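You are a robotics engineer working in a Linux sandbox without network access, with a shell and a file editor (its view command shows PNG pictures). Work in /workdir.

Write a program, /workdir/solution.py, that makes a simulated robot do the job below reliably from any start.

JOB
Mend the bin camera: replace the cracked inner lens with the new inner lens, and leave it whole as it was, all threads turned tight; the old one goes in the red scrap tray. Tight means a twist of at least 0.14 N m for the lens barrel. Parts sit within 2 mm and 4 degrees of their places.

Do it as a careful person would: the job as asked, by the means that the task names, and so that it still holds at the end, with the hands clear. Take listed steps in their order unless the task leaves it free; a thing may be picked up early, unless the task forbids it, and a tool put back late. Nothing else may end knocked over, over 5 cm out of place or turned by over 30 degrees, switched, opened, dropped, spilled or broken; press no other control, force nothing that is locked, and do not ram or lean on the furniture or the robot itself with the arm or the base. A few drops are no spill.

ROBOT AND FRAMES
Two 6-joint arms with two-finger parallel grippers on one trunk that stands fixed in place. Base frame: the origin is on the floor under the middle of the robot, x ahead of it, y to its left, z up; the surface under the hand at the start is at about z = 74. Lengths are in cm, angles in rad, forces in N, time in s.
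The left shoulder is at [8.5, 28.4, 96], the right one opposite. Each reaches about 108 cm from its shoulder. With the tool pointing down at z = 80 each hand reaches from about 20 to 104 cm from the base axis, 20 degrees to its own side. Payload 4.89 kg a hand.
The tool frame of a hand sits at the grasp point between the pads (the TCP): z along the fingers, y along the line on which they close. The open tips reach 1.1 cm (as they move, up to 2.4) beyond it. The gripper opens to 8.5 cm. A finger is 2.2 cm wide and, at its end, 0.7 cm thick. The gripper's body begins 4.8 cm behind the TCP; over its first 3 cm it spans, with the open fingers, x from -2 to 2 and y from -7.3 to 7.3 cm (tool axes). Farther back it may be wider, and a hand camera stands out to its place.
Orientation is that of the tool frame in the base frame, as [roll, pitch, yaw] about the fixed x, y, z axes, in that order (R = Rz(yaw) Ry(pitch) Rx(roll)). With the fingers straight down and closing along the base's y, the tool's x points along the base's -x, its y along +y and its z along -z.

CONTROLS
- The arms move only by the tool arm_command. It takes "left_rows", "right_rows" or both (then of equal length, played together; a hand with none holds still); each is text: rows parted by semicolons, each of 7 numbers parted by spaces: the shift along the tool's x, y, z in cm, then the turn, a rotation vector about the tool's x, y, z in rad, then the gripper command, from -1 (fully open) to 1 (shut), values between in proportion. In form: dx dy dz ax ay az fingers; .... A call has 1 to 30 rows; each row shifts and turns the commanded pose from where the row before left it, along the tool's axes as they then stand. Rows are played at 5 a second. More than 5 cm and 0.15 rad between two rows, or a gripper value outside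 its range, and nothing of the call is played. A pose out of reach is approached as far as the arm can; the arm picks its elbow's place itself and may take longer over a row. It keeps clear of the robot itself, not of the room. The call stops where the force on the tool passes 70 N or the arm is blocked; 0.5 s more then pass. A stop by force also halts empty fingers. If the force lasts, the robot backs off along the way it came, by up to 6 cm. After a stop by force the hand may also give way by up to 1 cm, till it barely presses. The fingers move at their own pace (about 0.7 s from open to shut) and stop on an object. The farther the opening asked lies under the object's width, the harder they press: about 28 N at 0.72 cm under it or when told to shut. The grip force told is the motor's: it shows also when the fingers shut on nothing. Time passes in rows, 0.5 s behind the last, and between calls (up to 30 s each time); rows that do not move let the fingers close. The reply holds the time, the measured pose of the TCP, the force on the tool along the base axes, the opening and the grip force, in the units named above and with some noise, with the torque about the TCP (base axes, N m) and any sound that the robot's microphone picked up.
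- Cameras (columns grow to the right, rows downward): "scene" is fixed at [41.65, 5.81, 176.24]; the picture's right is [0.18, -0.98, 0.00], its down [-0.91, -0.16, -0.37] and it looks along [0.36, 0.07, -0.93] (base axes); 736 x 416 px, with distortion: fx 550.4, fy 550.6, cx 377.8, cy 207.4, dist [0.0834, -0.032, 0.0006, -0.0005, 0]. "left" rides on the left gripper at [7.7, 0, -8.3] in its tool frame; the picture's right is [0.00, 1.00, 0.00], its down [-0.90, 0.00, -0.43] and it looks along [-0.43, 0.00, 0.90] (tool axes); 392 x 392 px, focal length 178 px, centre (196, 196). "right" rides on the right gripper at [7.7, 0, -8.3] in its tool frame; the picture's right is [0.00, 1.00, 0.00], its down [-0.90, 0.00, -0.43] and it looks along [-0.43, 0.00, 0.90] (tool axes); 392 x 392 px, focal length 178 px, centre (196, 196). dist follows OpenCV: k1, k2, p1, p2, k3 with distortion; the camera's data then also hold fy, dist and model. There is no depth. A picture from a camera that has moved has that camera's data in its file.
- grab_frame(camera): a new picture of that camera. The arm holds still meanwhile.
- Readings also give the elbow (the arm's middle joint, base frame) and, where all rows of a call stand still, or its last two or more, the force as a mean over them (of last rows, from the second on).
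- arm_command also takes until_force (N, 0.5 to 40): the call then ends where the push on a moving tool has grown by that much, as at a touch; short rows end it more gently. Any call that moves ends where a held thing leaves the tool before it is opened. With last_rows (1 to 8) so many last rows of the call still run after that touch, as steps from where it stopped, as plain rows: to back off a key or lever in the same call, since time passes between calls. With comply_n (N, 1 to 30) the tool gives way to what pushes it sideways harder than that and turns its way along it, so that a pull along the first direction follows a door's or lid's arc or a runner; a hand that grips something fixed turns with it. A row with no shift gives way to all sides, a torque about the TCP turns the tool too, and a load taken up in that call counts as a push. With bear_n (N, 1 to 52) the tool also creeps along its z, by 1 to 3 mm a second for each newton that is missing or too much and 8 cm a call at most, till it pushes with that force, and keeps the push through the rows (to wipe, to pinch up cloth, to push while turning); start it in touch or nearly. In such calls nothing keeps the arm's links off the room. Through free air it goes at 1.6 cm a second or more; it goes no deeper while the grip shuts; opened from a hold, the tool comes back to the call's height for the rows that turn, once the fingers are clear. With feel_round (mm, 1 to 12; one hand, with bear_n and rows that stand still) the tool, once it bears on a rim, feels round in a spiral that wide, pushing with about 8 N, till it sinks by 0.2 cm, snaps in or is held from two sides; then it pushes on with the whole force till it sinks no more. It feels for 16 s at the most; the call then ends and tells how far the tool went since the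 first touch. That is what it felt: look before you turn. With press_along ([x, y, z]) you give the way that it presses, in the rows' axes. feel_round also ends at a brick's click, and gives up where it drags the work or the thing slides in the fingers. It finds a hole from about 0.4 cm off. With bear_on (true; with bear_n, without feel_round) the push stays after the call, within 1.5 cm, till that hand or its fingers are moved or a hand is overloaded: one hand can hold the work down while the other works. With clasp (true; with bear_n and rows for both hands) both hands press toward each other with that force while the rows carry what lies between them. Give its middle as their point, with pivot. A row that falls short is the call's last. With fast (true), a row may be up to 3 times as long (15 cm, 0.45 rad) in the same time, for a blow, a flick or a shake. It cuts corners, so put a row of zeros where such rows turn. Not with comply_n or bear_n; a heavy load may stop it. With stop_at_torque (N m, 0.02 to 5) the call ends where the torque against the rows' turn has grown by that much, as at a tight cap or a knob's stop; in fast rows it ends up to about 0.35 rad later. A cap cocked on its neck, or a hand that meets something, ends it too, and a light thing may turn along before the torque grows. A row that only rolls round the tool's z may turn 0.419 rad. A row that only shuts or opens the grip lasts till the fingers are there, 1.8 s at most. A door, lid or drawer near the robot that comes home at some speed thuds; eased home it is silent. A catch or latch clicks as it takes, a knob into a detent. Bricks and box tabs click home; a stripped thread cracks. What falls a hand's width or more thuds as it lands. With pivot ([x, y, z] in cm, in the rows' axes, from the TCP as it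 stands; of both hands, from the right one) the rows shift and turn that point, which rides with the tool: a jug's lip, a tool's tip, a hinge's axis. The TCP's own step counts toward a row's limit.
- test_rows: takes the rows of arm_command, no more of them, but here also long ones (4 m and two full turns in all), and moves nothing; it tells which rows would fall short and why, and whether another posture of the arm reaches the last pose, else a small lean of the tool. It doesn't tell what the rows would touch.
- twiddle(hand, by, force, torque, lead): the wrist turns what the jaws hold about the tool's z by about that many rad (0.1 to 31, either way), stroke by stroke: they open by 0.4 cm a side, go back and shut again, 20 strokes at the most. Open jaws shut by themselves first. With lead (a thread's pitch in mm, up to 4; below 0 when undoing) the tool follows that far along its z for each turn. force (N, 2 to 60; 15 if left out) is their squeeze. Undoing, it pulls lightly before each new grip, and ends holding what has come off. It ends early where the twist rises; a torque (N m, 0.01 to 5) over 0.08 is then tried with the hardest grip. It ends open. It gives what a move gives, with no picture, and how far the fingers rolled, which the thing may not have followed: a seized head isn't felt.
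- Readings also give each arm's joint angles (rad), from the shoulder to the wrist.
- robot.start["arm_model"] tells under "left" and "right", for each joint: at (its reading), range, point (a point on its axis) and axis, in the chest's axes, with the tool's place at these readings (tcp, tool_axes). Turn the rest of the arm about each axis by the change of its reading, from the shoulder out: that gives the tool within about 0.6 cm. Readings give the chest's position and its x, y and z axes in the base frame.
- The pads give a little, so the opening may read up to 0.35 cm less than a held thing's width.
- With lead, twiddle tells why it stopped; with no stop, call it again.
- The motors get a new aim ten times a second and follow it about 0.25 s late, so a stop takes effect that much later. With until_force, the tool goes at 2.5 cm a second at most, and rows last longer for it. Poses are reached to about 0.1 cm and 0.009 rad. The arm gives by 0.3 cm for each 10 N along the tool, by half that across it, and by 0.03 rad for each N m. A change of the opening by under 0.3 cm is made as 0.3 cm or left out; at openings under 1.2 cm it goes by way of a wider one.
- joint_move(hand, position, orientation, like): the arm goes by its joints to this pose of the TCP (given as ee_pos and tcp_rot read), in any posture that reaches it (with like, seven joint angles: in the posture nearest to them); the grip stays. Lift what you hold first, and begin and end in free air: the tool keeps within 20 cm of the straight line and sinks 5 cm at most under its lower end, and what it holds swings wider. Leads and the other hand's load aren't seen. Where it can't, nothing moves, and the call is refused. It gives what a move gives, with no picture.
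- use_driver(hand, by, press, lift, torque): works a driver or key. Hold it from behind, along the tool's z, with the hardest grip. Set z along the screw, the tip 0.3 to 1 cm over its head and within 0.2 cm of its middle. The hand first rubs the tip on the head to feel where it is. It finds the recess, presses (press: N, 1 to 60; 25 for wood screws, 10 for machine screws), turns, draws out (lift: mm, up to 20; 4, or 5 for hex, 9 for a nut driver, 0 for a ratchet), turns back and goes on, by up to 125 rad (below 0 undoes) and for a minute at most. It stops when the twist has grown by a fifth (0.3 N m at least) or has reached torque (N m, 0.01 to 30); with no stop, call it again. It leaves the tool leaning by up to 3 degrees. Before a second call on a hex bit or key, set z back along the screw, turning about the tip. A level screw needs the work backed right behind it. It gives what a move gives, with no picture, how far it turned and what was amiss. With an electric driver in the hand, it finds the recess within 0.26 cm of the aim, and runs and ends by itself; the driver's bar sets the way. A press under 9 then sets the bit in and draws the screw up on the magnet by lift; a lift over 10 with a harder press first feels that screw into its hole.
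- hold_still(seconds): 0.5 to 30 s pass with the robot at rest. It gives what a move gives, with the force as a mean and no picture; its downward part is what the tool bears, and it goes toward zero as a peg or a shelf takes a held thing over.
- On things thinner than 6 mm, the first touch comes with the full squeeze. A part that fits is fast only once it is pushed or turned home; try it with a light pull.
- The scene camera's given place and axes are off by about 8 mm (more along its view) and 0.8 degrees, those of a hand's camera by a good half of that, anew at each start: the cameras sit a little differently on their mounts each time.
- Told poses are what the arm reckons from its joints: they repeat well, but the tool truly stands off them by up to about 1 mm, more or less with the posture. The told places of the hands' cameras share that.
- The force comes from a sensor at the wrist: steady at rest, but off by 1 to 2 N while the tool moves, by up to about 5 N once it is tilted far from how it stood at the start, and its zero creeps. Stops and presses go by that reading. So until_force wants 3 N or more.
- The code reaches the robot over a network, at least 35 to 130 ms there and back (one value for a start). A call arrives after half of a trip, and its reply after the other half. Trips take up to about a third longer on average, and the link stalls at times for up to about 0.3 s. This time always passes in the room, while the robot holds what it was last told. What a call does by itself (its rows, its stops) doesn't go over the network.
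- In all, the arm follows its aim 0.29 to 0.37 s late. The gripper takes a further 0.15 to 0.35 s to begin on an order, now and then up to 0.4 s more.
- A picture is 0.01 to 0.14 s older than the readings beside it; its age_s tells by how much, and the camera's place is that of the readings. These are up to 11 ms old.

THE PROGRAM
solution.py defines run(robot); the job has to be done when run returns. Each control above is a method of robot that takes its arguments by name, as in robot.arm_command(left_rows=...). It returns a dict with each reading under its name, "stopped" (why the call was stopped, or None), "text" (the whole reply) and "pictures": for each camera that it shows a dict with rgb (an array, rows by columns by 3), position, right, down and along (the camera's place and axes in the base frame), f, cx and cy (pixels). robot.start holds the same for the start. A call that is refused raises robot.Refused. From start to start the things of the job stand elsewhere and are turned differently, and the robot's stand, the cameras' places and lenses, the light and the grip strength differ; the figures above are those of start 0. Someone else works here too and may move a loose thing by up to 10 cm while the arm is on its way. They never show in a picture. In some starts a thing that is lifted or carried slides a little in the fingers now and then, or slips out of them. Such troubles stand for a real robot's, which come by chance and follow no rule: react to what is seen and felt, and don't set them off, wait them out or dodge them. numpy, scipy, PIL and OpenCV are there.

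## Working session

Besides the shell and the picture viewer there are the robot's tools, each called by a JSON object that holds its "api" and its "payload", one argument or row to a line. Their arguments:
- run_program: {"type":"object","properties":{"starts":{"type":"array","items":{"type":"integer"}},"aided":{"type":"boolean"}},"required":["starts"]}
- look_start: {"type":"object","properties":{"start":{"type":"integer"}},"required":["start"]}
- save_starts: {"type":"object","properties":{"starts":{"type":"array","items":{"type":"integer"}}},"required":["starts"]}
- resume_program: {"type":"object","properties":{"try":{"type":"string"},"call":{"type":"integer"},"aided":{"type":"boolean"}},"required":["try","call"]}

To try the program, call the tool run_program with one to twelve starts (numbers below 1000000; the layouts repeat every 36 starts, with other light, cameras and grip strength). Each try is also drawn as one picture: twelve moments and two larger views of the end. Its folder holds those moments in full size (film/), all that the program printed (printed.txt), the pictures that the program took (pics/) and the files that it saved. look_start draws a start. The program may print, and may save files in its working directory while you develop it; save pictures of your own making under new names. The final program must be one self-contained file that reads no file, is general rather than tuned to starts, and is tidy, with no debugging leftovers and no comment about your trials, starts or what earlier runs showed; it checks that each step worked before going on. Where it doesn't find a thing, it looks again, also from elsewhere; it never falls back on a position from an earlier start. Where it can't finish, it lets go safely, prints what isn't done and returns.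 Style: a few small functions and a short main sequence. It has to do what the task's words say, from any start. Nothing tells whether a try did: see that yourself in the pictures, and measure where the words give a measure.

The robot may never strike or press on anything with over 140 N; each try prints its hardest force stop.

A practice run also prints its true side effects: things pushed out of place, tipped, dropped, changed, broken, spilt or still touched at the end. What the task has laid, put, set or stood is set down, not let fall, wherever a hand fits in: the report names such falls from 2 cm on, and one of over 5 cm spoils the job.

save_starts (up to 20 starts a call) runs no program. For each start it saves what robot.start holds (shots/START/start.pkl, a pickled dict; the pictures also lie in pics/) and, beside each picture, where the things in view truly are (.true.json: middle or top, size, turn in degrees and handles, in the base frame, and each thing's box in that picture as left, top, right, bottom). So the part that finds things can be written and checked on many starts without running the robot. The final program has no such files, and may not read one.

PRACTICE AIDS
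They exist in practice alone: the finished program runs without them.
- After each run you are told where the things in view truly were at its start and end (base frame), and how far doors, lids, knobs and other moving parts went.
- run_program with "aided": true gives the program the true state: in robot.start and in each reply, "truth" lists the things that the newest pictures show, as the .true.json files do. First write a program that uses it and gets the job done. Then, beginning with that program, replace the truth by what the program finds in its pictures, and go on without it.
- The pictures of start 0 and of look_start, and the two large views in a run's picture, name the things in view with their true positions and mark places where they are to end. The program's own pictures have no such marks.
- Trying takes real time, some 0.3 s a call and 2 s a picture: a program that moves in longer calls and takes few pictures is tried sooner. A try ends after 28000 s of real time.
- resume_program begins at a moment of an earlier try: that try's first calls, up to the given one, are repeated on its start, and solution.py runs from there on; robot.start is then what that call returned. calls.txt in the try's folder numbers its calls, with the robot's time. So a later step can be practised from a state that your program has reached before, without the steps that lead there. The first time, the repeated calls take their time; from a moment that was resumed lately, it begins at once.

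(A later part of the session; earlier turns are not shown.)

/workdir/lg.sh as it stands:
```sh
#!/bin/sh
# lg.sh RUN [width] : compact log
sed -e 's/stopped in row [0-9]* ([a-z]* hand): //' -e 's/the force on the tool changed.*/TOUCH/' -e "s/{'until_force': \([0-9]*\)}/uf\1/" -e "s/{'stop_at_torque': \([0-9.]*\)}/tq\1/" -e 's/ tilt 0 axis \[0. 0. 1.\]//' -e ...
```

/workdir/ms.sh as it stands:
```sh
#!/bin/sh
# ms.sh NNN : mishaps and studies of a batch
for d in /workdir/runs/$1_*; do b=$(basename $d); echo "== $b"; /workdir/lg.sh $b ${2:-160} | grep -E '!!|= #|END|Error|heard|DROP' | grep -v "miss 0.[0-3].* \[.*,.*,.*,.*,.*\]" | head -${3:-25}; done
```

{"api": "run_program", "payload": {
  "starts": [9,10,11,12,13,14],
  "aided": true
}}

```text
start 9: the program ran to its end; ended at 1772 s after 969 calls; force stops 0; side effects: none; picture: runs/019_start9/film.png
truly, at the start (base frame, cm): inner lens middle [85.1, 27.7, 74.9], turned 45.0 degrees; light filter middle [87.5, 5.0, 84.1], turned -90.0 degrees; lens barrel middle [87.5, 5.0, 82.0], turned -90.0 degrees; red scrap tray top [90.5, -30.0, 74.4], turned 90.0 degrees; scrap tray middle [90.5, -30.0, 75.5], turned -90.0 degrees
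truly, at the end (base frame, cm): inner lens middle [87.5, 5.0, 80.2], turned 87.0 degrees; iris ring middle [87.5, 5.1, 81.5], turned -130.0 degrees; outer lens middle [87.5, 5.0, 83.3], turned 13.0 degrees; light filter middle [75.0, -5.0, 74.9], turned 123.0 degrees; lens barrel middle [75.0, 5.2, 77.4], turned -22.0 degrees; cracked inner lens middle [90.4, -30.0, 75.3], turned -80.0 degrees; red scrap tray top [90.5, -30.0, 74.4], turned 90.0 degrees
Stopped: the light filter does not go into its place. Not done: fitting the new lens, the rings and the barrel.

start 10: the program ran to its end; ended at 794 s after 413 calls; force stops 0; side effects: none; picture: runs/019_start10/film.png
truly, at the start (base frame, cm): inner lens middle [70.2, 32.0, 74.9], turned -105.0 degrees; light filter middle [77.5, 15.0, 84.1], turned -90.0 degrees; lens barrel middle [77.5, 15.0, 82.0], turned -90.0 degrees; red scrap tray top [80.5, -20.0, 74.4], turned 90.0 degrees; scrap tray middle [80.5, -20.0, 75.5], turned -90.0 degrees; leaflet middle [97.5, 16.1, 87.3], turned -76.0 degrees
truly, at the end (base frame, cm): light filter middle [77.5, 15.0, 84.1], turned -95.0 degrees; lens barrel middle [77.5, 15.0, 82.0], turned -43.0 degrees; cracked inner lens middle [80.4, -20.0, 75.3], turned -58.0 degrees; red scrap tray top [80.5, -20.0, 74.4], turned 90.0 degrees
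The new lens is fitted, the barrel is tight and the cracked lens is in the tray.

start 11: the program ran to its end; ended at 756 s after 405 calls; force stops 4, the hardest at 87 N; side effects: none; picture: runs/019_start11/film.png
truly, at the start (base frame, cm): inner lens middle [76.5, 11.4, 74.9], turned -101.0 degrees; light filter middle [87.5, 5.0, 84.1], turned -90.0 degrees; lens barrel middle [87.5, 5.0, 82.0], turned -90.0 degrees; red scrap tray top [90.5, -30.0, 74.4], turned 90.0 degrees
truly, at the end (base frame, cm): inner lens middle [76.5, 11.4, 74.9], turned -101.0 degrees; iris ring middle [75.8, -8.2, 74.9], turned 180.0 degrees; outer lens middle [65.1, 0.0, 74.9], turned -32.0 degrees; light filter middle [64.2, 10.5, 74.9], turned -91.0 degrees; lens barrel middle [75.0, 2.0, 77.4], turned -16.0 degrees; cracked inner lens middle [67.6, 9.2, 74.9], turned -92.0 degrees; red scrap tray top [90.5, -30.0, 74.4], turned 90.0 degrees; leaflet middle [108.2, 9.3, 87.3], turned -74.0 degrees
Stopped: the fingers missed the cracked lens. Not done: scrapping the cracked lens; fitting the new lens, the rings and the barrel.

start 12: the program ran to its end; ended at 366 s after 179 calls; force stops 0; side effects: none; picture: runs/019_start12/film.png
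truly, at the start (base frame, cm): inner lens middle [72.5, 12.8, 74.9], turned 30.0 degrees; light filter middle [82.5, 5.0, 84.1], turned -90.0 degrees; lens barrel middle [82.5, 5.0, 82.0], turned -90.0 degrees; red scrap tray top [85.5, -30.0, 74.4], turned 90.0 degrees; scrap tray middle [85.5, -30.0, 75.5], turned -90.0 degrees
truly, at the end (base frame, cm): inner lens middle [72.5, 12.8, 74.9], turned 30.0 degrees; iris ring middle [82.5, 5.1, 81.5], turned -90.0 degrees; outer lens middle [82.6, 5.1, 82.8], turned -91.0 degrees; light filter middle [82.6, 5.1, 84.1], turned -93.0 degrees; lens barrel middle [55.9, 19.0, 76.3], turned 49.0 degrees; cracked inner lens middle [82.5, 5.1, 80.2], turned -90.0 degrees; red scrap tray top [85.5, -30.0, 74.4], turned 90.0 degrees
Stopped: the lens barrel is not to be seen. Not done: taking off the barrel; taking off the rings; scrapping the cracked lens; fitting the new lens, the rings and the barrel.

start 13: the program ran to its end; ended at 2164 s after 1102 calls; force stops 0; side effects: none; picture: runs/019_start13/film.png
truly, at the start (base frame, cm): inner lens middle [65.0, 31.7, 74.9], turned -148.0 degrees; light filter middle [72.5, 5.0, 84.1], turned -90.0 degrees; lens barrel middle [72.5, 5.0, 82.0], turned -90.0 degrees; red scrap tray top [75.5, -30.0, 74.4], turned 90.0 degrees
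truly, at the end (base frame, cm): inner lens middle [72.5, 5.0, 80.2], turned -174.0 degrees; iris ring middle [72.4, 5.0, 81.5], turned -10.0 degrees; outer lens middle [72.5, 5.0, 82.8], turned -67.0 degrees; light filter middle [72.5, 5.0, 84.1], turned -89.0 degrees; lens barrel middle [78.7, -4.5, 76.3], turned -180.0 degrees; cracked inner lens middle [74.9, -30.4, 75.3], turned 22.0 degrees; red scrap tray top [75.5, -30.0, 74.4], turned 90.0 degrees; leaflet middle [90.2, 11.5, 87.3], turned -87.0 degrees; scrap tray middle [75.5, -30.0, 75.5], turned -90.0 degrees
lution.py", line 294, in play
    self.reply = self.robot.arm_command(**{f"{self.side}_rows": text}, **options)
                 ~~~~~~~~~~~~~~~~~~~~~~^^^^^^^^^^^^^^^^^^^^^^^^^^^^^^^^^^^^^^^^^^
  File "solution.py", line 1112, in _chaos
    return _plain(s, **k)
  File "solution.py", line 1040, in arm_command
    rep = s.r.arm_command(**k); s._t(rep); s.state = rep
                                ~~~~^^^^^
  File "solution.py", line 1035, in _t
    if _S["calls"] > _BUDGET: raise RuntimeError("dev budget")
                              ^^^^^^^^^^^^^^^^^^^^^^^^^^^^^^^^
RuntimeError: dev budget

start 14: the program ran to its end; ended at 361 s after 181 calls; force stops 0; side effects: cm barrel on the floor; picture: runs/019_start14/film.png
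truly, at the start (base frame, cm): inner lens middle [78.8, 27.1, 74.9], turned -55.0 degrees; light filter middle [82.5, 10.0, 84.1], turned -90.0 degrees; lens barrel middle [82.5, 10.0, 82.0], turned -90.0 degrees; red scrap tray top [85.5, -25.0, 74.4], turned 90.0 degrees; scrap tray middle [85.5, -25.0, 75.5], turned -90.0 degrees
truly, at the end (base frame, cm): inner lens middle [78.8, 27.1, 74.9], turned -55.0 degrees; iris ring middle [82.5, 10.0, 81.5], turned -90.0 degrees; outer lens middle [82.5, 10.0, 82.8], turned -90.0 degrees; light filter middle [82.5, 10.0, 84.1], turned -90.0 degrees; cracked inner lens middle [82.5, 10.0, 80.2], turned -90.0 degrees; red scrap tray top [85.5, -25.0, 74.4], turned 90.0 degrees
Stopped: the lens barrel is not to be seen. Not done: taking off the barrel; taking off the rings; scrapping the cracked lens; fitting the new lens, the rings and the barrel.
```

```bash
cd /workdir; ./ms.sh 019 150 16
```

```text
== 019_start10
 135 256.9 DROP cracked lens row 3 of 9 tilt 0.0
 136 259.7 !! Mishap dev drop
 161 309.7 = #33 miss 0.12 err [-0.06 0.02 -0.03] true [70.5 11.7 74.9] 
 288 514.7 DROP lens barrel row 3 of 22 tilt 0.91
 289 520.4 > l  [66.3, 15.11, 94.41] F [0.4, 0.0, 0.1] Mz 0.0 w 7.2 ['heard: thud']
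 289 520.4 !! Mishap dev drop
 312 566.4 = #73 miss 0.26 err [-0.06 0. -0. ] true [59.6 10. 76.3] tilt 90 axis [0.96 0.26 0.01] 
 356 662.3 = #83 miss 0.49 err [-0.04 0.01 -0.05] true [57.8 13.7 77.4] 
 413 793.7 END real 740 {'inner lens': ([77.5, 15.0, 80.2], 0), 'light filter': ([77.5, 15.0, 84.1], 0), 'lens barrel': ([77.5, 15.0, 82.0], 0), 'crac
== 019_start11
 120 234.9 !! Mishap the held thing left the tool; the commanded pose is now the measured one
 146 288.1 = #29 miss 0.29 err [-0.06 0.03 -0.03] true [75.8 -8.2 74.9] 
 194 383.3 > r  [72.02, 9.2, 87.95] F [0.8, -0.5, 0.5] Mz 0.0 w 0.0 the held thing left the tool; ['heard: thud']
 194 383.3 !! Mishap the held thing left the tool; the commanded pose is now the measured one
 219 440.5 = #49 miss 0.14 err [-0.03 -0.04 -0.03] true [69. 16.1 74.9] 
 232 469.8 DROP cracked lens row 10 of 18 tilt 0.91
 233 473.4 !! Mishap dev drop
 266 526.2 !! Mishap the cracked lens is not to be seen
 279 552.4 !! Mishap the cracked lens is not to be seen
 289 566.2 !! Mishap the force on the tool passed its limit at 78 N (the readings are from after the stop) (hand on the other arm); the commanded pose
 303 586.8 !! Mishap the force on the tool passed its limit at 87 N (the readings are from after the stop) (hand on the other arm); the commanded pose
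 314 603.6 !! Mishap the force on the tool passed its limit at 78 N (the readings are from after the stop) (hand on the other arm); the commanded pose
 324 613.4 !! Mishap the force on the tool passed its limit at 80 N (the readings are from after the stop) (hand on the other arm); the commanded pose
 348 654.2 = #83 miss 0.28 err [0.01 -0.17 -0.03] true [67.6 9.2 74.9] 
 366 701.4 !! Mishap the cracked lens is not to be seen
 390 735.0 = #95 miss 0.14 err [0.07 0.02 -0.03] true [67.6 9.2 74.9] 
== 019_start12
  56 123.2 DROP lens barrel row 7 of 22 tilt 0.52
  57 128.3 > l  [78.93, 4.78, 94.38] F [0.8, 0.1, 0.0] Mz -0.03 w 7.24 ['heard: thud']
  57 128.3 !! Mishap dev drop
  72 157.1 !! Mishap the lens barrel is not to be seen
  85 182.1 !! Mishap the lens barrel is not to be seen
  98 207.2 !! Mishap the lens barrel is not to be seen
 111 232.6 !! Mishap the lens barrel is not to be seen
 124 257.9 !! Mishap the lens barrel is not to be seen
 137 283.1 !! Mishap the lens barrel is not to be seen
 150 308.2 !! Mishap the lens barrel is not to be seen
 163 333.4 !! Mishap the lens barrel is not to be seen
 176 358.4 !! Mishap the lens barrel is not to be seen
 179 366.3 END real 327 {'inner lens': ([72.5, 12.8, 74.9], 0), 'iris ring': ([82.5, 5.1, 81.5], 0), 'outer lens': ([82.6, 5.1, 82.8], 0), 'light filt
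== 019_start13
  56 124.2 DROP lens barrel row 2 of 22 tilt 0.91
  57 129.5 !! Mishap dev drop
  88 188.9 !! Mishap the views of the lens barrel do not agree
 115 242.2 !! Mishap the views of the lens barrel do not agree
 142 294.8 = #28 miss 0.98 err [0.04 -0.05 -0.29] true [78.7 -4.5 76.3] tilt 90 axis [0.02 -1. -0. ] 
 234 456.7 DROP cracked lens row 4 of 13 tilt 0.91
 235 459.3 !! Mishap dev drop
 236 460.4 DROP cracked lens row 9 of 14 tilt 0.52
 237 466.1 > r  [59.53, 1.72, 90.74] F [-2.7, 0.4, -1.6] Mz 0.12 w 7.29 ['heard: thud']
 237 466.1 !! Mishap dev drop
 261 520.8 = #60 miss 0.11 err [-0.01 -0.06 -0.02] true [59.4 -1.4 75.7] tilt 59 axis [-0.21 0.8 0.56] 
 290 593.3 = #68 miss 0.08 err [0. -0.02 -0.03] true [59.4 -1.4 75.7] tilt 58 axis [-0.2 0.81 0.55] 
 424 818.2 = #101 miss 0.99 err [-0.01 -0. -0.14] true [78.7 -4.5 76.3] tilt 90 axis [0.01 -1. 0.01] 
 454 877.6 = #109 miss 0.94 err [0.04 0.01 -0.11] true [78.7 -4.5 76.3] tilt 90 axis [-0. -1. 0.07] 
 484 937.1 = #117 miss 0.91 err [0.02 -0.01 -0.13] true [78.7 -4.5 76.3] tilt 90 axis [0.01 -1. 0.05] 
 489 947.9 !! Mishap the lens barrel could not be got between the fingers
== 019_start14
  57 122.0 DROP lens barrel row 13 of 22 tilt 0.0
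  58 126.4 > l  [75.95, 9.95, 94.55] F [1.0, -0.1, -0.2] Mz -0.04 w 7.28 ['heard: thud, thud, thud']
  58 126.4 !! Mishap dev drop
  59 128.3 > l  [75.96, 9.95, 94.55] F [1.0, -0.2, -0.3] Mz -0.04 w 0.0 ['heard: thud']
  73 153.5 !! Mishap the lens barrel is not to be seen
  86 178.1 !! Mishap the lens barrel is not to be seen
  99 202.5 !! Mishap the lens barrel is not to be seen
 112 227.5 !! Mishap the lens barrel is not to be seen
 125 251.9 !! Mishap the lens barrel is not to be seen
 138 276.8 !! Mishap the lens barrel is not to be seen
 151 301.2 !! Mishap the lens barrel is not to be seen
 164 325.9 !! Mishap the lens barrel is not to be seen
 177 351.1 !! Mishap the lens barrel is not to be seen
 181 361.0 END real 330 {'inner lens': ([78.8, 27.1, 74.9], 0), 'iris ring': ([82.5, 10.0, 81.5], 0), 'outer lens': ([82.5, 10.0, 82.8], 0), 'light fi
== 019_start9
  87 186.5 > l  [75.69, -4.5, 88.02] F [0.8, -0.6, -0.1] Mz 0.01 w 0.0 the held thing left the tool; ['heard: thud']
  87 186.5 !! Mishap the held thing left the tool; the commanded pose is now the measured one
 111 236.9 = #21 miss 0.11 err [0.01 0.04 -0.03] true [67.8 4.1 74.9] tilt 180 axis [0. 0. -1.] 
 128 269.5 DROP outer lens row 2 of 15 tilt 0.52
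 129 271.0 !! Mishap dev drop
 131 274.6 !! Mishap the held thing left the tool; the commanded pose is now the measured one
 154 322.1 = #33 miss 0.16 err [0.05 -0.05 -0.03] true [76.7 0.2 74.9] tilt 180 axis [0. 0. -1.] 
 244 488.8 DROP new lens row 5 of 9 tilt 0.52
 245 491.3 !! Mishap dev drop
 268 530.1 = #63 miss 0.15 err [0.02 0.07 -0.03] true [98.6 34.4 74.9] 
 276 543.1 !! Mishap the fingers missed the new lens
 297 585.7 = #71 miss 0.16 err [-0.05 -0.03 -0.03] true [98.8 34.2 74.9] 
 332 659.3 = #79 miss 0.11 err [-0.01 0.01 -0.03] true [64. -13. 74.9] 
 343 677.1 !! Mishap the held thing left the tool; the commanded pose is now the measured one
 366 724.0 = #89 miss 0.17 err [-0.02 0.04 -0.03] true [66.7 -12.4 74.9] 
 414 796.6 DROP outer lens row 6 of 20 tilt 0.0
```

```bash
cd /workdir && ./lg.sh 019_start9 160 | awk '($1>=410 && $1<=520)' | head -70
```

```text
 411 791.3 > l uf5 [76.78, 0.16, 76.91] F [0.4, -1.0, 0.2] Mz 0.02 w 6.4 
 412 792.5 close_on l outer lens
 413 794.4 put_down l outer lens [69. 22.] 0.0
 414 796.6 DROP outer lens row 6 of 20 tilt 0.0
 415 800.2 !! Mishap dev drop
 415 800.2 free_hand l
 419 807.1 take_stock l
 419 807.1 study l outer lens
 438 848.1 = #107 miss 0.07 err [0.01 0.01 -0.47] true [74.7 5.9 81.6] tilt 180 axis [0.02 -0. 1. ] 
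 438 848.1 in_place l iris ring
 441 857.4 see#108 iris ring away 0.08 miss 0.14 err [0.04 -0.06 0. ] true [87.5 5.1 81.5]
 443 863.3 see#109 iris ring away 0.08 miss 0.04 err [-0.06 -0.03 0. ] true [87.5 5.1 81.5]
 443 863.3 build l
 443 863.3 take_off_barrel l
 443 863.3 seat l outer lens
 443 863.3 approach l outer lens left
 444 865.4 grasp [74.71 5.91 83.18] yaw-b 0.00 tilt 0.00
 447 870.2 see#110 outer lens away 0.04 miss 0.06 err [-0.03 0.01 -0.47] true [74.7 5.9 81.6] tilt 180 axis [0.02 -0. 1. ]
 449 874.0 > l uf5 [74.64, 5.91, 83.19] F [0.2, -0.7, -0.1] Mz 0.03 w 6.4 
 450 874.0 see#111 outer lens away 0.05 miss 0.11 err [0.01 -0.01 -0.47] true [74.7 5.9 81.6] tilt 180 axis [0.02 -0. 1. ]
 451 875.3 close_on l outer lens
 453 877.1 see#112 outer lens away 0.03 miss 0.19 err [-0. -0.03 -0.47] true [74.7 5.9 81.6] tilt 180 axis [0.02 -0. 1. ]
 453 877.1 lower_on l outer lens [87.48 5. 82.8 ] -0.43
 456 880.9 see#113 outer lens away 0.04 miss 0.24 err [-0.07 -0.03 -0.43] true [87.5 5. 85.3] tilt 180 axis [0.02 -0. 1. ]
 456 880.9 hold [0.01 -0.04 2.13]
 459 887.6 > l uf4 [87.51, 5.0, 84.9] F [0.5, -0.8, 1.1] Mz 0.03 w 3.56 TOUCH
 461 889.2 see#114 outer lens away 0.02 miss 0.15 err [-0.04 -0.01 -0.5 ] true [87.5 5. 83.3] tilt 180 axis [0. 0. 1.]
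 461 889.2 seat l light filter
 461 889.2 approach l light filter left
 462 890.9 grasp [67.22 3.93 76.8 ] yaw-b 0.91 tilt -0.61
 466 896.6 see#115 light filter away 0.06 miss 0.04 err [-0.03 0. -0.03] true [67.8 4.1 74.9] tilt 180 axis [0. 0. -1.]
 468 901.3 > l uf5 [67.13, 3.86, 76.78] F [0.7, -1.3, 0.0] Mz 0.18 w 6.48 
 469 902.5 close_on l light filter
 470 904.2 put_down l light filter [69. -12.] 0.96
 476 920.9 > l uf3 [67.88, -13.51, 76.58] F [1.3, -2.8, 0.0] Mz 0.33 w 3.6 TOUCH
 479 926.6 approach l light filter left
 479 926.6 study l light filter
 498 970.0 = #122 miss 0.37 err [0.03 0.08 -0.1 ] true [69.6 -12.5 75.8] tilt 90 axis [0.58 0.81 0.01] 
 499 972.7 grasp [69.63 -12.42 77.4 ] yaw-b -1.48 tilt 0.00
 501 975.3 see#123 light filter away 0.05 miss 0.13 err [0.06 0.11 -0.1 ] true [69.6 -12.5 75.8] tilt 90 axis [0.58 0.81 0.01]
 503 979.3 > l uf5 [69.59, -12.37, 77.33] F [-0.3, -0.3, 0.4] Mz 0.01 w 6.44 
 504 980.4 close_on l light filter
 505 982.3 put_down l light filter [69. -12.] 0.96
 507 985.3 > l  [68.44, -13.03, 79.97] F [0.3, -0.5, 1.1] Mz 0.0 w 0.0 the held thing left the tool;  
 507 985.3 !! Mishap the held thing left the tool; the commanded pose is now the measured one
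 507 985.3 free_hand l
 511 991.2 take_stock l
 511 991.2 study l light filter
```

```bash
cd /workdir && ./lg.sh 019_start11 200 | awk '($1>=219 && $1<=330)' | head -60
```

```text
 219 440.5 = #49 miss 0.14 err [-0.03 -0.04 -0.03] true [69. 16.1 74.9] 
 219 440.5 scrap l
 219 440.5 approach l cracked lens right
 222 452.0 grasp [68.97 16.06 76.92] yaw-b 0.80 tilt 0.00
 225 460.1 see#50 cracked lens away 0.04 miss 0.02 err [-0.04 -0.08 -0.03] true [69. 16.1 74.9]
 227 463.9 > r uf5 [68.98, 16.03, 76.91] F [0.9, -0.8, 0.9] Mz 0.01 w 6.57 
 228 463.9 see#51 cracked lens away 0.07 miss 0.06 err [-0.03 -0.01 -0.03] true [69. 16.1 74.9]
 229 465.2 close_on r cracked lens
 231 467.0 see#52 cracked lens away 0.07 miss 0.07 err [0.01 -0.04 -0.03] true [68.9 16.1 74.9] tilt 1 axis [0. 0. 1.]
 232 469.8 DROP cracked lens row 10 of 18 tilt 0.91
 233 473.4 > r  [80.19, -8.41, 87.95] F [0.7, -0.2, 0.7] Mz -0.01 w 3.6 ['right hand out of reach, approached as far as the arm can: row 14 (row 14: joint 3 at its end (1 is at the shoulder); short by
 233 473.4 !! Mishap dev drop
 233 473.4 free_hand r
 234 474.5 put_down r cracked lens [68. 18.] 0.0
 235 477.2 > r  [71.85, 6.49, 83.95] F [0.6, -0.3, 0.7] Mz -0.01 w 3.6 ['right hand out of reach, approached as far as the arm can: row 8 (row 8: joint 3 at its end (1 is at the shoulder); short by 3.
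 237 481.4 > r uf3 [68.91, 8.94, 78.0] F [1.3, -0.3, 1.6] Mz -0.03 w 3.6 TOUCH
 241 486.8 > r  [69.64, 12.57, 84.89] F [0.9, -0.9, 0.5] Mz -0.04 w 6.57 ['right hand out of reach, approached as far as the arm can: row 3 (row 3: joint 3 at its end (1 is at the shoulder); short by 
 241 486.8 take_stock r
 241 486.8 study r cracked lens
 242 487.8 > r  [69.08, 13.88, 85.69] F [0.7, 0.1, 0.8] Mz -0.02 w 6.57 ['right hand out of reach, approached as far as the arm can: row 1 (row 1: joint 3 at its end (1 is at the shoulder); short by 1
 243 488.8 > r  [68.8, 14.79, 86.27] F [0.6, -0.1, 1.2] Mz -0.01 w 6.57 ['right hand out of reach, approached as far as the arm can: row 1 (row 1: joint 3 at its end (1 is at the shoulder); short by 1
 244 492.0 > l  [60.3, 22.17, 100.08] F [0.3, 0.4, 0.5] Mz -0.01 w 8.53 ['left hand out of reach, approached as far as the arm can: row 12 (row 12: the arm would meet the other arm; short by 1.7 cm an
 245 493.0 > l  [60.37, 22.1, 100.11] F [0.1, 0.5, 0.0] Mz -0.01 w 8.53 ['left hand out of reach, approached as far as the arm can: row 1 (row 1: the arm would meet the other arm; short by 2.5 cm and 
 247 494.1 > l  [60.37, 22.11, 100.11] F [0.6, 0.5, 0.4] Mz -0.01 w 8.53 ['left hand out of reach, approached as far as the arm can: row 1 (row 1: the arm would meet the other arm; short by 2.6 cm and
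 252 501.5 > l  [61.5, 21.22, 93.67] F [0.5, 0.5, 0.7] Mz -0.01 w 8.53 ['left hand out of reach, approached as far as the arm can: row 1 (row 1: the arm would meet the other arm; short by 1.8 cm and 0
 253 503.6 > l  [61.39, 21.54, 93.8] F [-4.4, 6.8, 2.9] Mz 0.3 w 8.49 
 256 510.2 > l  [59.38, 22.09, 83.51] F [-10.3, -5.3, 6.7] Mz -0.6 w 8.53 ['left hand out of reach, approached as far as the arm can: row 19 (row 19: joint 6 at its end (1 is at the shoulder); short b
 260 514.5 > l  [53.86, 25.24, 82.26] F [0.9, 0.0, 0.4] Mz -0.01 w 8.53 ['left hand out of reach, approached as far as the arm can: row 2 (row 2: joint 6 at its end (1 is at the shoulder); short by 0.
 266 526.2 !! Mishap the cracked lens is not to be seen
 266 526.2 free_hand l
 268 528.9 take_stock l
 268 528.9 study l cracked lens
 279 552.4 !! Mishap the cracked lens is not to be seen
 279 552.4 free_hand l
 281 555.1 take_stock l
 281 555.1 study l cracked lens
 282 556.7 > l  [70.7, 28.41, 96.48] F [0.8, 0.8, 0.5] Mz -0.01 w 8.53 ['left hand out of reach, approached as far as the arm can: row 4 (row 4: the arm would meet the other arm; short by 0.0 cm and 0
 289 566.2 > l  [68.03, 28.15, 92.55] F [-0.5, 7.2, 2.5] Mz 0.26 w 8.49 the force on the tool passed i 
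 289 566.2 !! Mishap the force on the tool passed its limit at 78 N (the readings are from after the stop) (hand on the other arm); the commanded pose is now the measured one
 289 566.2 free_hand l
 291 568.7 take_stock l
 291 568.7 study l cracked lens
 292 569.8 > l  [67.81, 27.18, 96.85] F [1.3, 2.6, 0.6] Mz 0.17 w 8.53 ['left hand out of reach, approached as far as the arm can: row 1 (row 1: the arm would meet the other arm; short by 0.4 cm and 0
 294 571.1 > l  [67.91, 27.16, 96.81] F [0.7, 2.0, 1.3] Mz 0.1 w 8.53 ['left hand out of reach, approached as far as the arm can: row 1 (row 1: the arm would meet the other arm; short by 1.6 cm and 0.
 295 572.3 > l  [67.9, 27.17, 96.81] F [-0.1, 1.1, 0.9] Mz -0.01 w 8.53 ['left hand out of reach, approached as far as the arm can: row 2 (row 2: the arm would meet the other arm; short by 2.4 cm and 
 297 573.5 > l  [67.9, 27.17, 96.8] F [0.4, 0.9, 0.4] Mz 0.0 w 8.53 ['left hand out of reach, approached as far as the arm can: row 1 (row 1: the arm would meet the other arm; short by 2.3 cm and 0.03
 300 582.0 > l  [66.3, 26.55, 95.36] F [0.6, 0.1, 0.3] Mz -0.01 w 8.53 ['left hand out of reach, approached as far as the arm can: row 4 (row 4: joint 6 at its end (1 is at the shoulder); short by 0.1
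 303 586.8 > l  [64.62, 23.31, 90.2] F [-4.9, 5.1, 2.7] Mz -0.05 w 8.53 the force on the tool passed  
 303 586.8 !! Mishap the force on the tool passed its limit at 87 N (the readings are from after the stop) (hand on the other arm); the commanded pose is now the measured one
 303 586.8 free_hand l
 304 588.0 > l  [64.66, 23.27, 90.35] F [-5.9, 3.7, 5.0] Mz -0.08 w 8.53 
 305 589.3 take_stock l
 305 589.3 study l cracked lens
 306 590.3 > l  [64.9, 22.66, 95.3] F [-5.9, 3.8, -0.8] Mz -0.15 w 8.43 ['left hand out of reach, approached as far as the arm can: row 1 (row 1: the arm would meet the other arm; short by 1.2 cm and 
 307 591.3 > l  [64.9, 22.66, 95.3] F [-6.3, 3.7, -1.0] Mz -0.17 w 8.43 ['left hand out of reach, approached as far as the arm can: row 1 (row 1: the arm would meet the other arm; short by 2.2 cm and 
 310 594.0 > l  [63.08, 21.26, 91.59] F [-7.3, 4.1, 5.8] Mz -0.1 w 8.53 
 314 603.6 > l  [61.26, 20.78, 92.03] F [0.0, 0.7, 0.4] Mz 0.0 w 8.53 the force on the tool passed  
 314 603.6 !! Mishap the force on the tool passed its limit at 78 N (the readings are from after the stop) (hand on the other arm); the commanded pose is now the measured one
 314 603.6 free_hand l
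 316 606.1 take_stock l
```

```bash
cd /workdir && grep -h "out of reach" runs/019_start11/log.txt | cut -c1-900 | sed -n '1p;2p;4p;6p;10p'; echo; grep -c "out of reach" runs/01[6-9]*/log.txt | grep -v ":0"; ls runs/019_start11 | grep -v pkl; sed -n '232,246p' runs/019_start11/calls.txt | cut -c1-260
```

```text
 233  473.4    > r  [80.19, -8.41, 87.95] F [0.7, -0.2, 0.7] Mz -0.01 w 3.6  ['right hand out of reach, approached as far as the arm can: row 14 (row 14: joint 3 at its end (1 is at the shoulder); short by 0.1 cm and 0.122 rad)']
 235  477.2      > r  [71.85, 6.49, 83.95] F [0.6, -0.3, 0.7] Mz -0.01 w 3.6  ['right hand out of reach, approached as far as the arm can: row 8 (row 8: joint 3 at its end (1 is at the shoulder); short by 3.0 cm and 0.122 rad)']
 242  487.8      > r  [69.08, 13.88, 85.69] F [0.7, 0.1, 0.8] Mz -0.02 w 6.57  ['right hand out of reach, approached as far as the arm can: row 1 (row 1: joint 3 at its end (1 is at the shoulder); short by 1.0 cm and 0.0 rad)']
 244  492.0      > l  [60.3, 22.17, 100.08] F [0.3, 0.4, 0.5] Mz -0.01 w 8.53  ['left hand out of reach, approached as far as the arm can: row 12 (row 12: the arm would meet the other arm; short by 1.7 cm and 0.017 rad)']
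 256  510.2      > l  [59.38, 22.09, 83.51] F [-10.3, -5.3, 6.7] Mz -0.6 w 8.53  ['left hand out of reach, approached as far as the arm can: row 19 (row 19: joint 6 at its end (1 is at the shoulder); short by 0.5 cm and 0.122 rad)']

runs/019_start11/log.txt:47
runs/019_start13/log.txt:2
runs/019_start9/log.txt:12
calls.txt
film
film.png
log.txt
pics
printed.txt
solution.py
232 469.8 s arm_command
233 473.4 s arm_command
234 474.5 s arm_command
235 477.2 s arm_command
236 478.8 s arm_command
237 481.4 s arm_command
238 482.9 s arm_command
239 484.3 s arm_command
240 485.5 s arm_command
241 486.8 s arm_command
242 487.8 s arm_command
243 488.8 s arm_command
244 492.0 s arm_command
245 493.0 s arm_command
246 493.1 s grab_frame
```

```bash
cd /workdir && wc -l src/*.py && cat src/a_see.py
```

```text
  215 src/a_see.py
  128 src/b_move.py
  168 src/c_bench.py
  507 src/d_job.py
 1018 total
"""Mend the bin camera: take off the barrel and the rings under it, scrap the cracked
inner lens, build the stack up again on the new one and screw the barrel tight.

Lengths are in cm, angles in rad. A part's axis runs from its foot to its top.
"""
import cv2
import numpy as np
from scipy import ndimage
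from scipy.optimize import least_squares
from scipy.spatial.transform import Rotation

UP = np.array([0.0, 0.0, 1.0])
TABLE = 74.0
TABLE_COLOUR = np.array([0.7, 1.0, 1.0], np.float32)

# Round shapes, as circles: (radius, height over the part's middle).
RING = np.array([(1.8, 0.875), (1.8, -0.425), (1.4, -0.875)])
BARREL = np.array([(2.3, 3.35), (2.3, -3.35)])
MOUTH = np.array([(1.44, 3.4)])
THROAT = np.array([(1.5, 3.4), (1.5, 3.05)])  # the mouth with its depth, through which the filter shows

# The bin camera and the tray, as boxes: half length, half width, height of the top.
PLATE, HOUSING, SOCKET = (10.5, 4.5, TABLE + 0.5), (8.0, 3.0, TABLE + 4.55), (1.9, 1.9, TABLE + 5.8)
TRAY, TRAY_FLOOR = (6.5, 5.0, TABLE + 3.0), TABLE + 0.4
BARREL_HOME, LENS_HOME = TABLE + 8.0, TABLE + 6.2  # the heights of their middles when fitted
RING_PITCH, THREAD_PITCH = 1.3, 0.1
TIGHT = 0.22  # N m
GOOD_FIT = 1.0  # pixels between an outline and the edges seen

GRASP = 2.05  # the TCP over the middle of an upright part
STROKE = 4.8  # the turn of the wrist in one go
LOW_TILT, HIGH_TILT = -0.61, 0.96  # as far as the hand can lean just over the table
SIDEWAYS = (1.2, -1.2, 1.5, -1.5, 0.9, -0.9)  # turns of the wrist at which a lean keeps the arm off the table

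# How strongly a pixel shows each colour, and the levels at which to cut out patches.
COLOURS = {
    "red": (lambda r, g, b: np.minimum(r - g, r - 2 * g + b), [0.15]),
    "yellow": (lambda r, g, b: np.minimum(r, g) - b, [0.22]),
    "green": (lambda r, g, b: g - np.maximum(r, b), [0.15]),
    "blue": (lambda r, g, b: b - np.maximum(r, g), [0.15]),
    "black": (lambda r, g, b: np.minimum(0.5 - np.maximum(2 * g - r - 0.1, 0), 0.2), [0.1]),
    "hollow": (lambda r, g, b: 0.3 - (r + g + b) / 3, np.arange(0.5, 1.7, 0.1)),
}


class Mishap(Exception):
    """A step did not work out; it may be tried again after a new look."""


class Stuck(Exception):
    """The job cannot be finished."""


# ---------------------------------------------------------------- seeing

class View:
    """A picture, evened out to the table's colour, with its camera."""

    def __init__(self, picture, mount=np.zeros(6)):
        self.camera, self.mount = picture, mount
        rgb = cv2.GaussianBlur(picture["rgb"].astype(np.float32), (0, 0), 0.8)
        r, g, b = rgb.transpose(2, 0, 1)
        teal = (g > 1.15 * r) & (b > 1.05 * r) & (g > 40)
        tint = np.median(rgb[teal], axis=0) if teal.sum() > 500 else 150 * TABLE_COLOUR
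        self.rgb = (rgb / tint * TABLE_COLOUR).astype(np.float32)
        self.bright = self.rgb.max(axis=2)
        r, g, b = self.rgb.transpose(2, 0, 1) / (self.rgb[..., 1] + 1e-3)
        self.table = (r > 0.5) & (r < 0.9) & (abs(b - 1) < 0.11) & (self.bright > 0.35)
        self.paper = (r > 0.92) & (r < 1.25) & (abs(b - 1) < 0.25) & (self.bright > 0.55)

    def frame(self, shift=0.0):
        """The camera's place and axes, set right by the error of its mount."""
        mount = self.mount + shift
        axes = np.array([self.camera[name] for name in ("right", "down", "along")])
        turn = cv2.Rodrigues(mount[3:])[0]
        return self.camera["position"] + mount[:3] @ axes, turn @ axes

    def lens(self):
        cam = self.camera
        focal = np.array([cam["f"], cam.get("fy", cam["f"])])
        return focal, np.array([cam["cx"], cam["cy"]]) - 0.5, cam.get("dist", np.zeros(5))[:2]

    def project(self, points, shift=0.0):
        (eye, axes), (focal, middle, (k1, k2)) = self.frame(shift), self.lens()
        local = (points - eye) @ axes.T
        flat = local[..., :2] / np.maximum(local[..., 2:], 0.1)
        square = np.minimum((flat ** 2).sum(axis=-1, keepdims=True), 1.0)
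        return flat * (1 + k1 * square + k2 * square ** 2) * focal + middle

    def at_height(self, pixels, height):
        """The points at that height which these pixels show."""
        (eye, axes), (focal, middle, (k1, k2)) = self.frame(), self.lens()
        flat = (pixels - middle) / focal
        square = (flat ** 2).sum(axis=-1, keepdims=True)
        rays = flat / (1 + k1 * square + k2 * square ** 2) @ axes[:2] + axes[2]
        return eye + rays * (height - eye[2]) / np.minimum(rays[..., 2:], -0.05)

    def sample(self, image, pixels, outside=0.0):
        spots = np.moveaxis(pixels[..., ::-1], -1, 0)
        return ndimage.map_coordinates(image.astype(np.float32), spots, order=1, cval=outside)

    def strength(self, colour):
        return COLOURS[colour][0](*self.rgb.transpose(2, 0, 1))

    def patches(self, colour, height, hidden=()):
        """(place, size, hull) of each whole patch of a colour, taken to lie at that height."""
        share = self.strength(colour) / (self.bright + 0.15)
        for points in hidden:
            cv2.fillConvexPoly(share, cv2.convexHull(self.project(points).round().astype(np.int32)), 0)
        if colour == "black":  # bridge the bright band round the barrel
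            share = ndimage.grey_closing(share, 7)
        (eye, axes), corner = self.frame(), np.subtract(share.shape[::-1], 1)
        for level in COLOURS[colour][1]:
            mask = ndimage.binary_opening(share > level, np.ones((2, 2))).astype(np.uint8)
            for contour in cv2.findContours(mask, cv2.RETR_LIST, cv2.CHAIN_APPROX_SIMPLE)[0]:
                if cv2.contourArea(contour, oriented=True) < -12 and ((contour > 0) & (contour < corner)).all():
                    middle, sides, _ = cv2.minAreaRect(contour)
                    place = self.at_height(np.array(middle), height)
                    size = (max(sides) + 1) * ((place - eye) @ axes[2]) / self.camera["f"]
                    yield place, size, cv2.convexHull(contour)[:, 0].astype(float)

    def around(self, mask, hull):
        """The share of a patch's surroundings that lies in the mask."""
        points, normals = round_hull(hull)
        return self.sample(mask, points + 4 * normals).mean()

    def edges(self, colour, hull):
        """Points along a patch's hull where its colour really ends, to a part of a pixel."""
        points, normals = round_hull(hull)
        steps = np.arange(-3.0, 4.1, 0.25)
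        rays = points[:, None] + steps[:, None] * normals[:, None]
        profile = self.sample(self.strength(colour), rays, np.nan)
        drop = np.nan_to_num(profile[:, :-4] - profile[:, 4:])
        peak = drop.max(axis=1)
        weight = np.maximum(drop - 0.6 * peak[:, None], 0) + 1e-9
        points = points + normals * (weight @ steps[2:-2] / weight.sum(axis=1))[:, None]
        return points[peak > 0.25 * np.percentile(peak, 75)]


def round_hull(hull, count=64):
    """Evenly spaced points round a convex outline, with their outward normals."""
    loop = np.vstack([hull, hull[:1]])
    length = np.r_[0, np.cumsum(np.linalg.norm(np.diff(loop, axis=0), axis=1))]
    marks = np.linspace(0, length[-1], count, endpoint=False)
    points = np.column_stack([np.interp(marks, length, loop[:, i]) for i in (0, 1)])
    along = np.roll(points, -2, axis=0) - np.roll(points, 2, axis=0)
    return points, along[:, ::-1] * (1, -1) / (np.linalg.norm(along, axis=1, keepdims=True) + 1e-9)


def across(axis):
    """Two directions at right angles to an axis and to each other."""
    first = np.cross(axis, (0.6, 0.0, 0.8) if abs(axis[2]) < 0.3 else (1.0, 0.0, 0.0))
    first /= np.linalg.norm(first)
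    return np.array([first, np.cross(axis, first)])


def solid(shape, centre, axis):
    """Points on the circles of a round shape."""
    angles = np.linspace(0, 2 * np.pi, 48, endpoint=False)
    circle = np.column_stack([np.cos(angles), np.sin(angles)]) @ across(axis)
    return np.vstack([centre + radius * circle + height * axis for radius, height in shape])


def beyond(points, cloud):
    """How far each point lies outside the convex outline of a cloud of points."""
    corners = cloud[cv2.convexHull(cloud.astype(np.float32), returnPoints=False)[:, 0]]
    normals = (np.roll(corners, -1, axis=0) - corners)[:, ::-1] * (1, -1)
    normals /= np.linalg.norm(normals, axis=1, keepdims=True) + 1e-12
    return (points @ normals.T - (corners * normals).sum(axis=1)).max(axis=1)


def gaps(shape, edges, outline, upper):
    """How far edges lie off a shape's outline. A ring's shaded wall may show its colour or not."""
    if shape is THROAT:
        return np.max([beyond(edges, circle) for circle in np.split(outline, 2)], axis=0)
    whole = beyond(edges, outline)
    return np.clip(0, whole, beyond(edges, outline[upper])) if shape is RING else whole


def fit(sightings, shape, centre, axis, rise=0.0, lean=0.0, mount=0.0):
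    """Lay a shape's outline on the edges seen in some views.

    Its place on the level is free; rise, lean and mount tell how unsure its height, its
    axis and the camera's mount are. Gives the miss in pixels, centre, axis and mount error.
    """
    slack = np.r_[5.0, 5.0, rise, lean, lean, mount * np.repeat([0.4, 0.01], 3)]
    free, upper = np.flatnonzero(slack), solid(shape, np.zeros(3), axis)[:, 2] > 0

    def unpack(values):
        change = np.zeros(11)
        change[free] = values * slack[free]
        leaned = axis + change[3:5] @ across(axis)
        return centre + change[:3], leaned / np.linalg.norm(leaned), change[5:]

    def misses(values):
        place, leaned, shift = unpack(values)
        points = solid(shape, place, leaned)
        return np.concatenate([gaps(shape, edges, view.project(points, shift), upper) for view, edges in sightings])

    best = least_squares(lambda values: np.r_[misses(values), values], np.zeros(len(free)),
                         loss="soft_l1", f_scale=0.5, x_scale="jac", max_nfev=40).x
    return (np.minimum(abs(misses(best)), 3.0).mean(), *unpack(best))


def barrel_axis(sightings, centre, axis):
    """The axis, turned round if need be: the barrel's foot has the wider mouth and a bright band."""
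    def shade(points):
        return np.array([view.sample(view.bright, view.project(points)) for view, _ in sightings])

    if abs(axis[2]) > 0.8:
        axis = axis * np.sign(axis[2])
        hole, rim = (np.median(shade(solid([(radius, BARREL[0, 1])], centre, axis))) for radius in (1.0, 1.7))
        return axis if rim > hole + 0.12 else -axis
    ridge, band = centre + BARREL[0, 0] * UP, np.outer(np.linspace(2.0, 3.0, 11), axis)
    return axis if shade(ridge - band).max(axis=1).sum() > shade(ridge + band).max(axis=1).sum() else -axis
```

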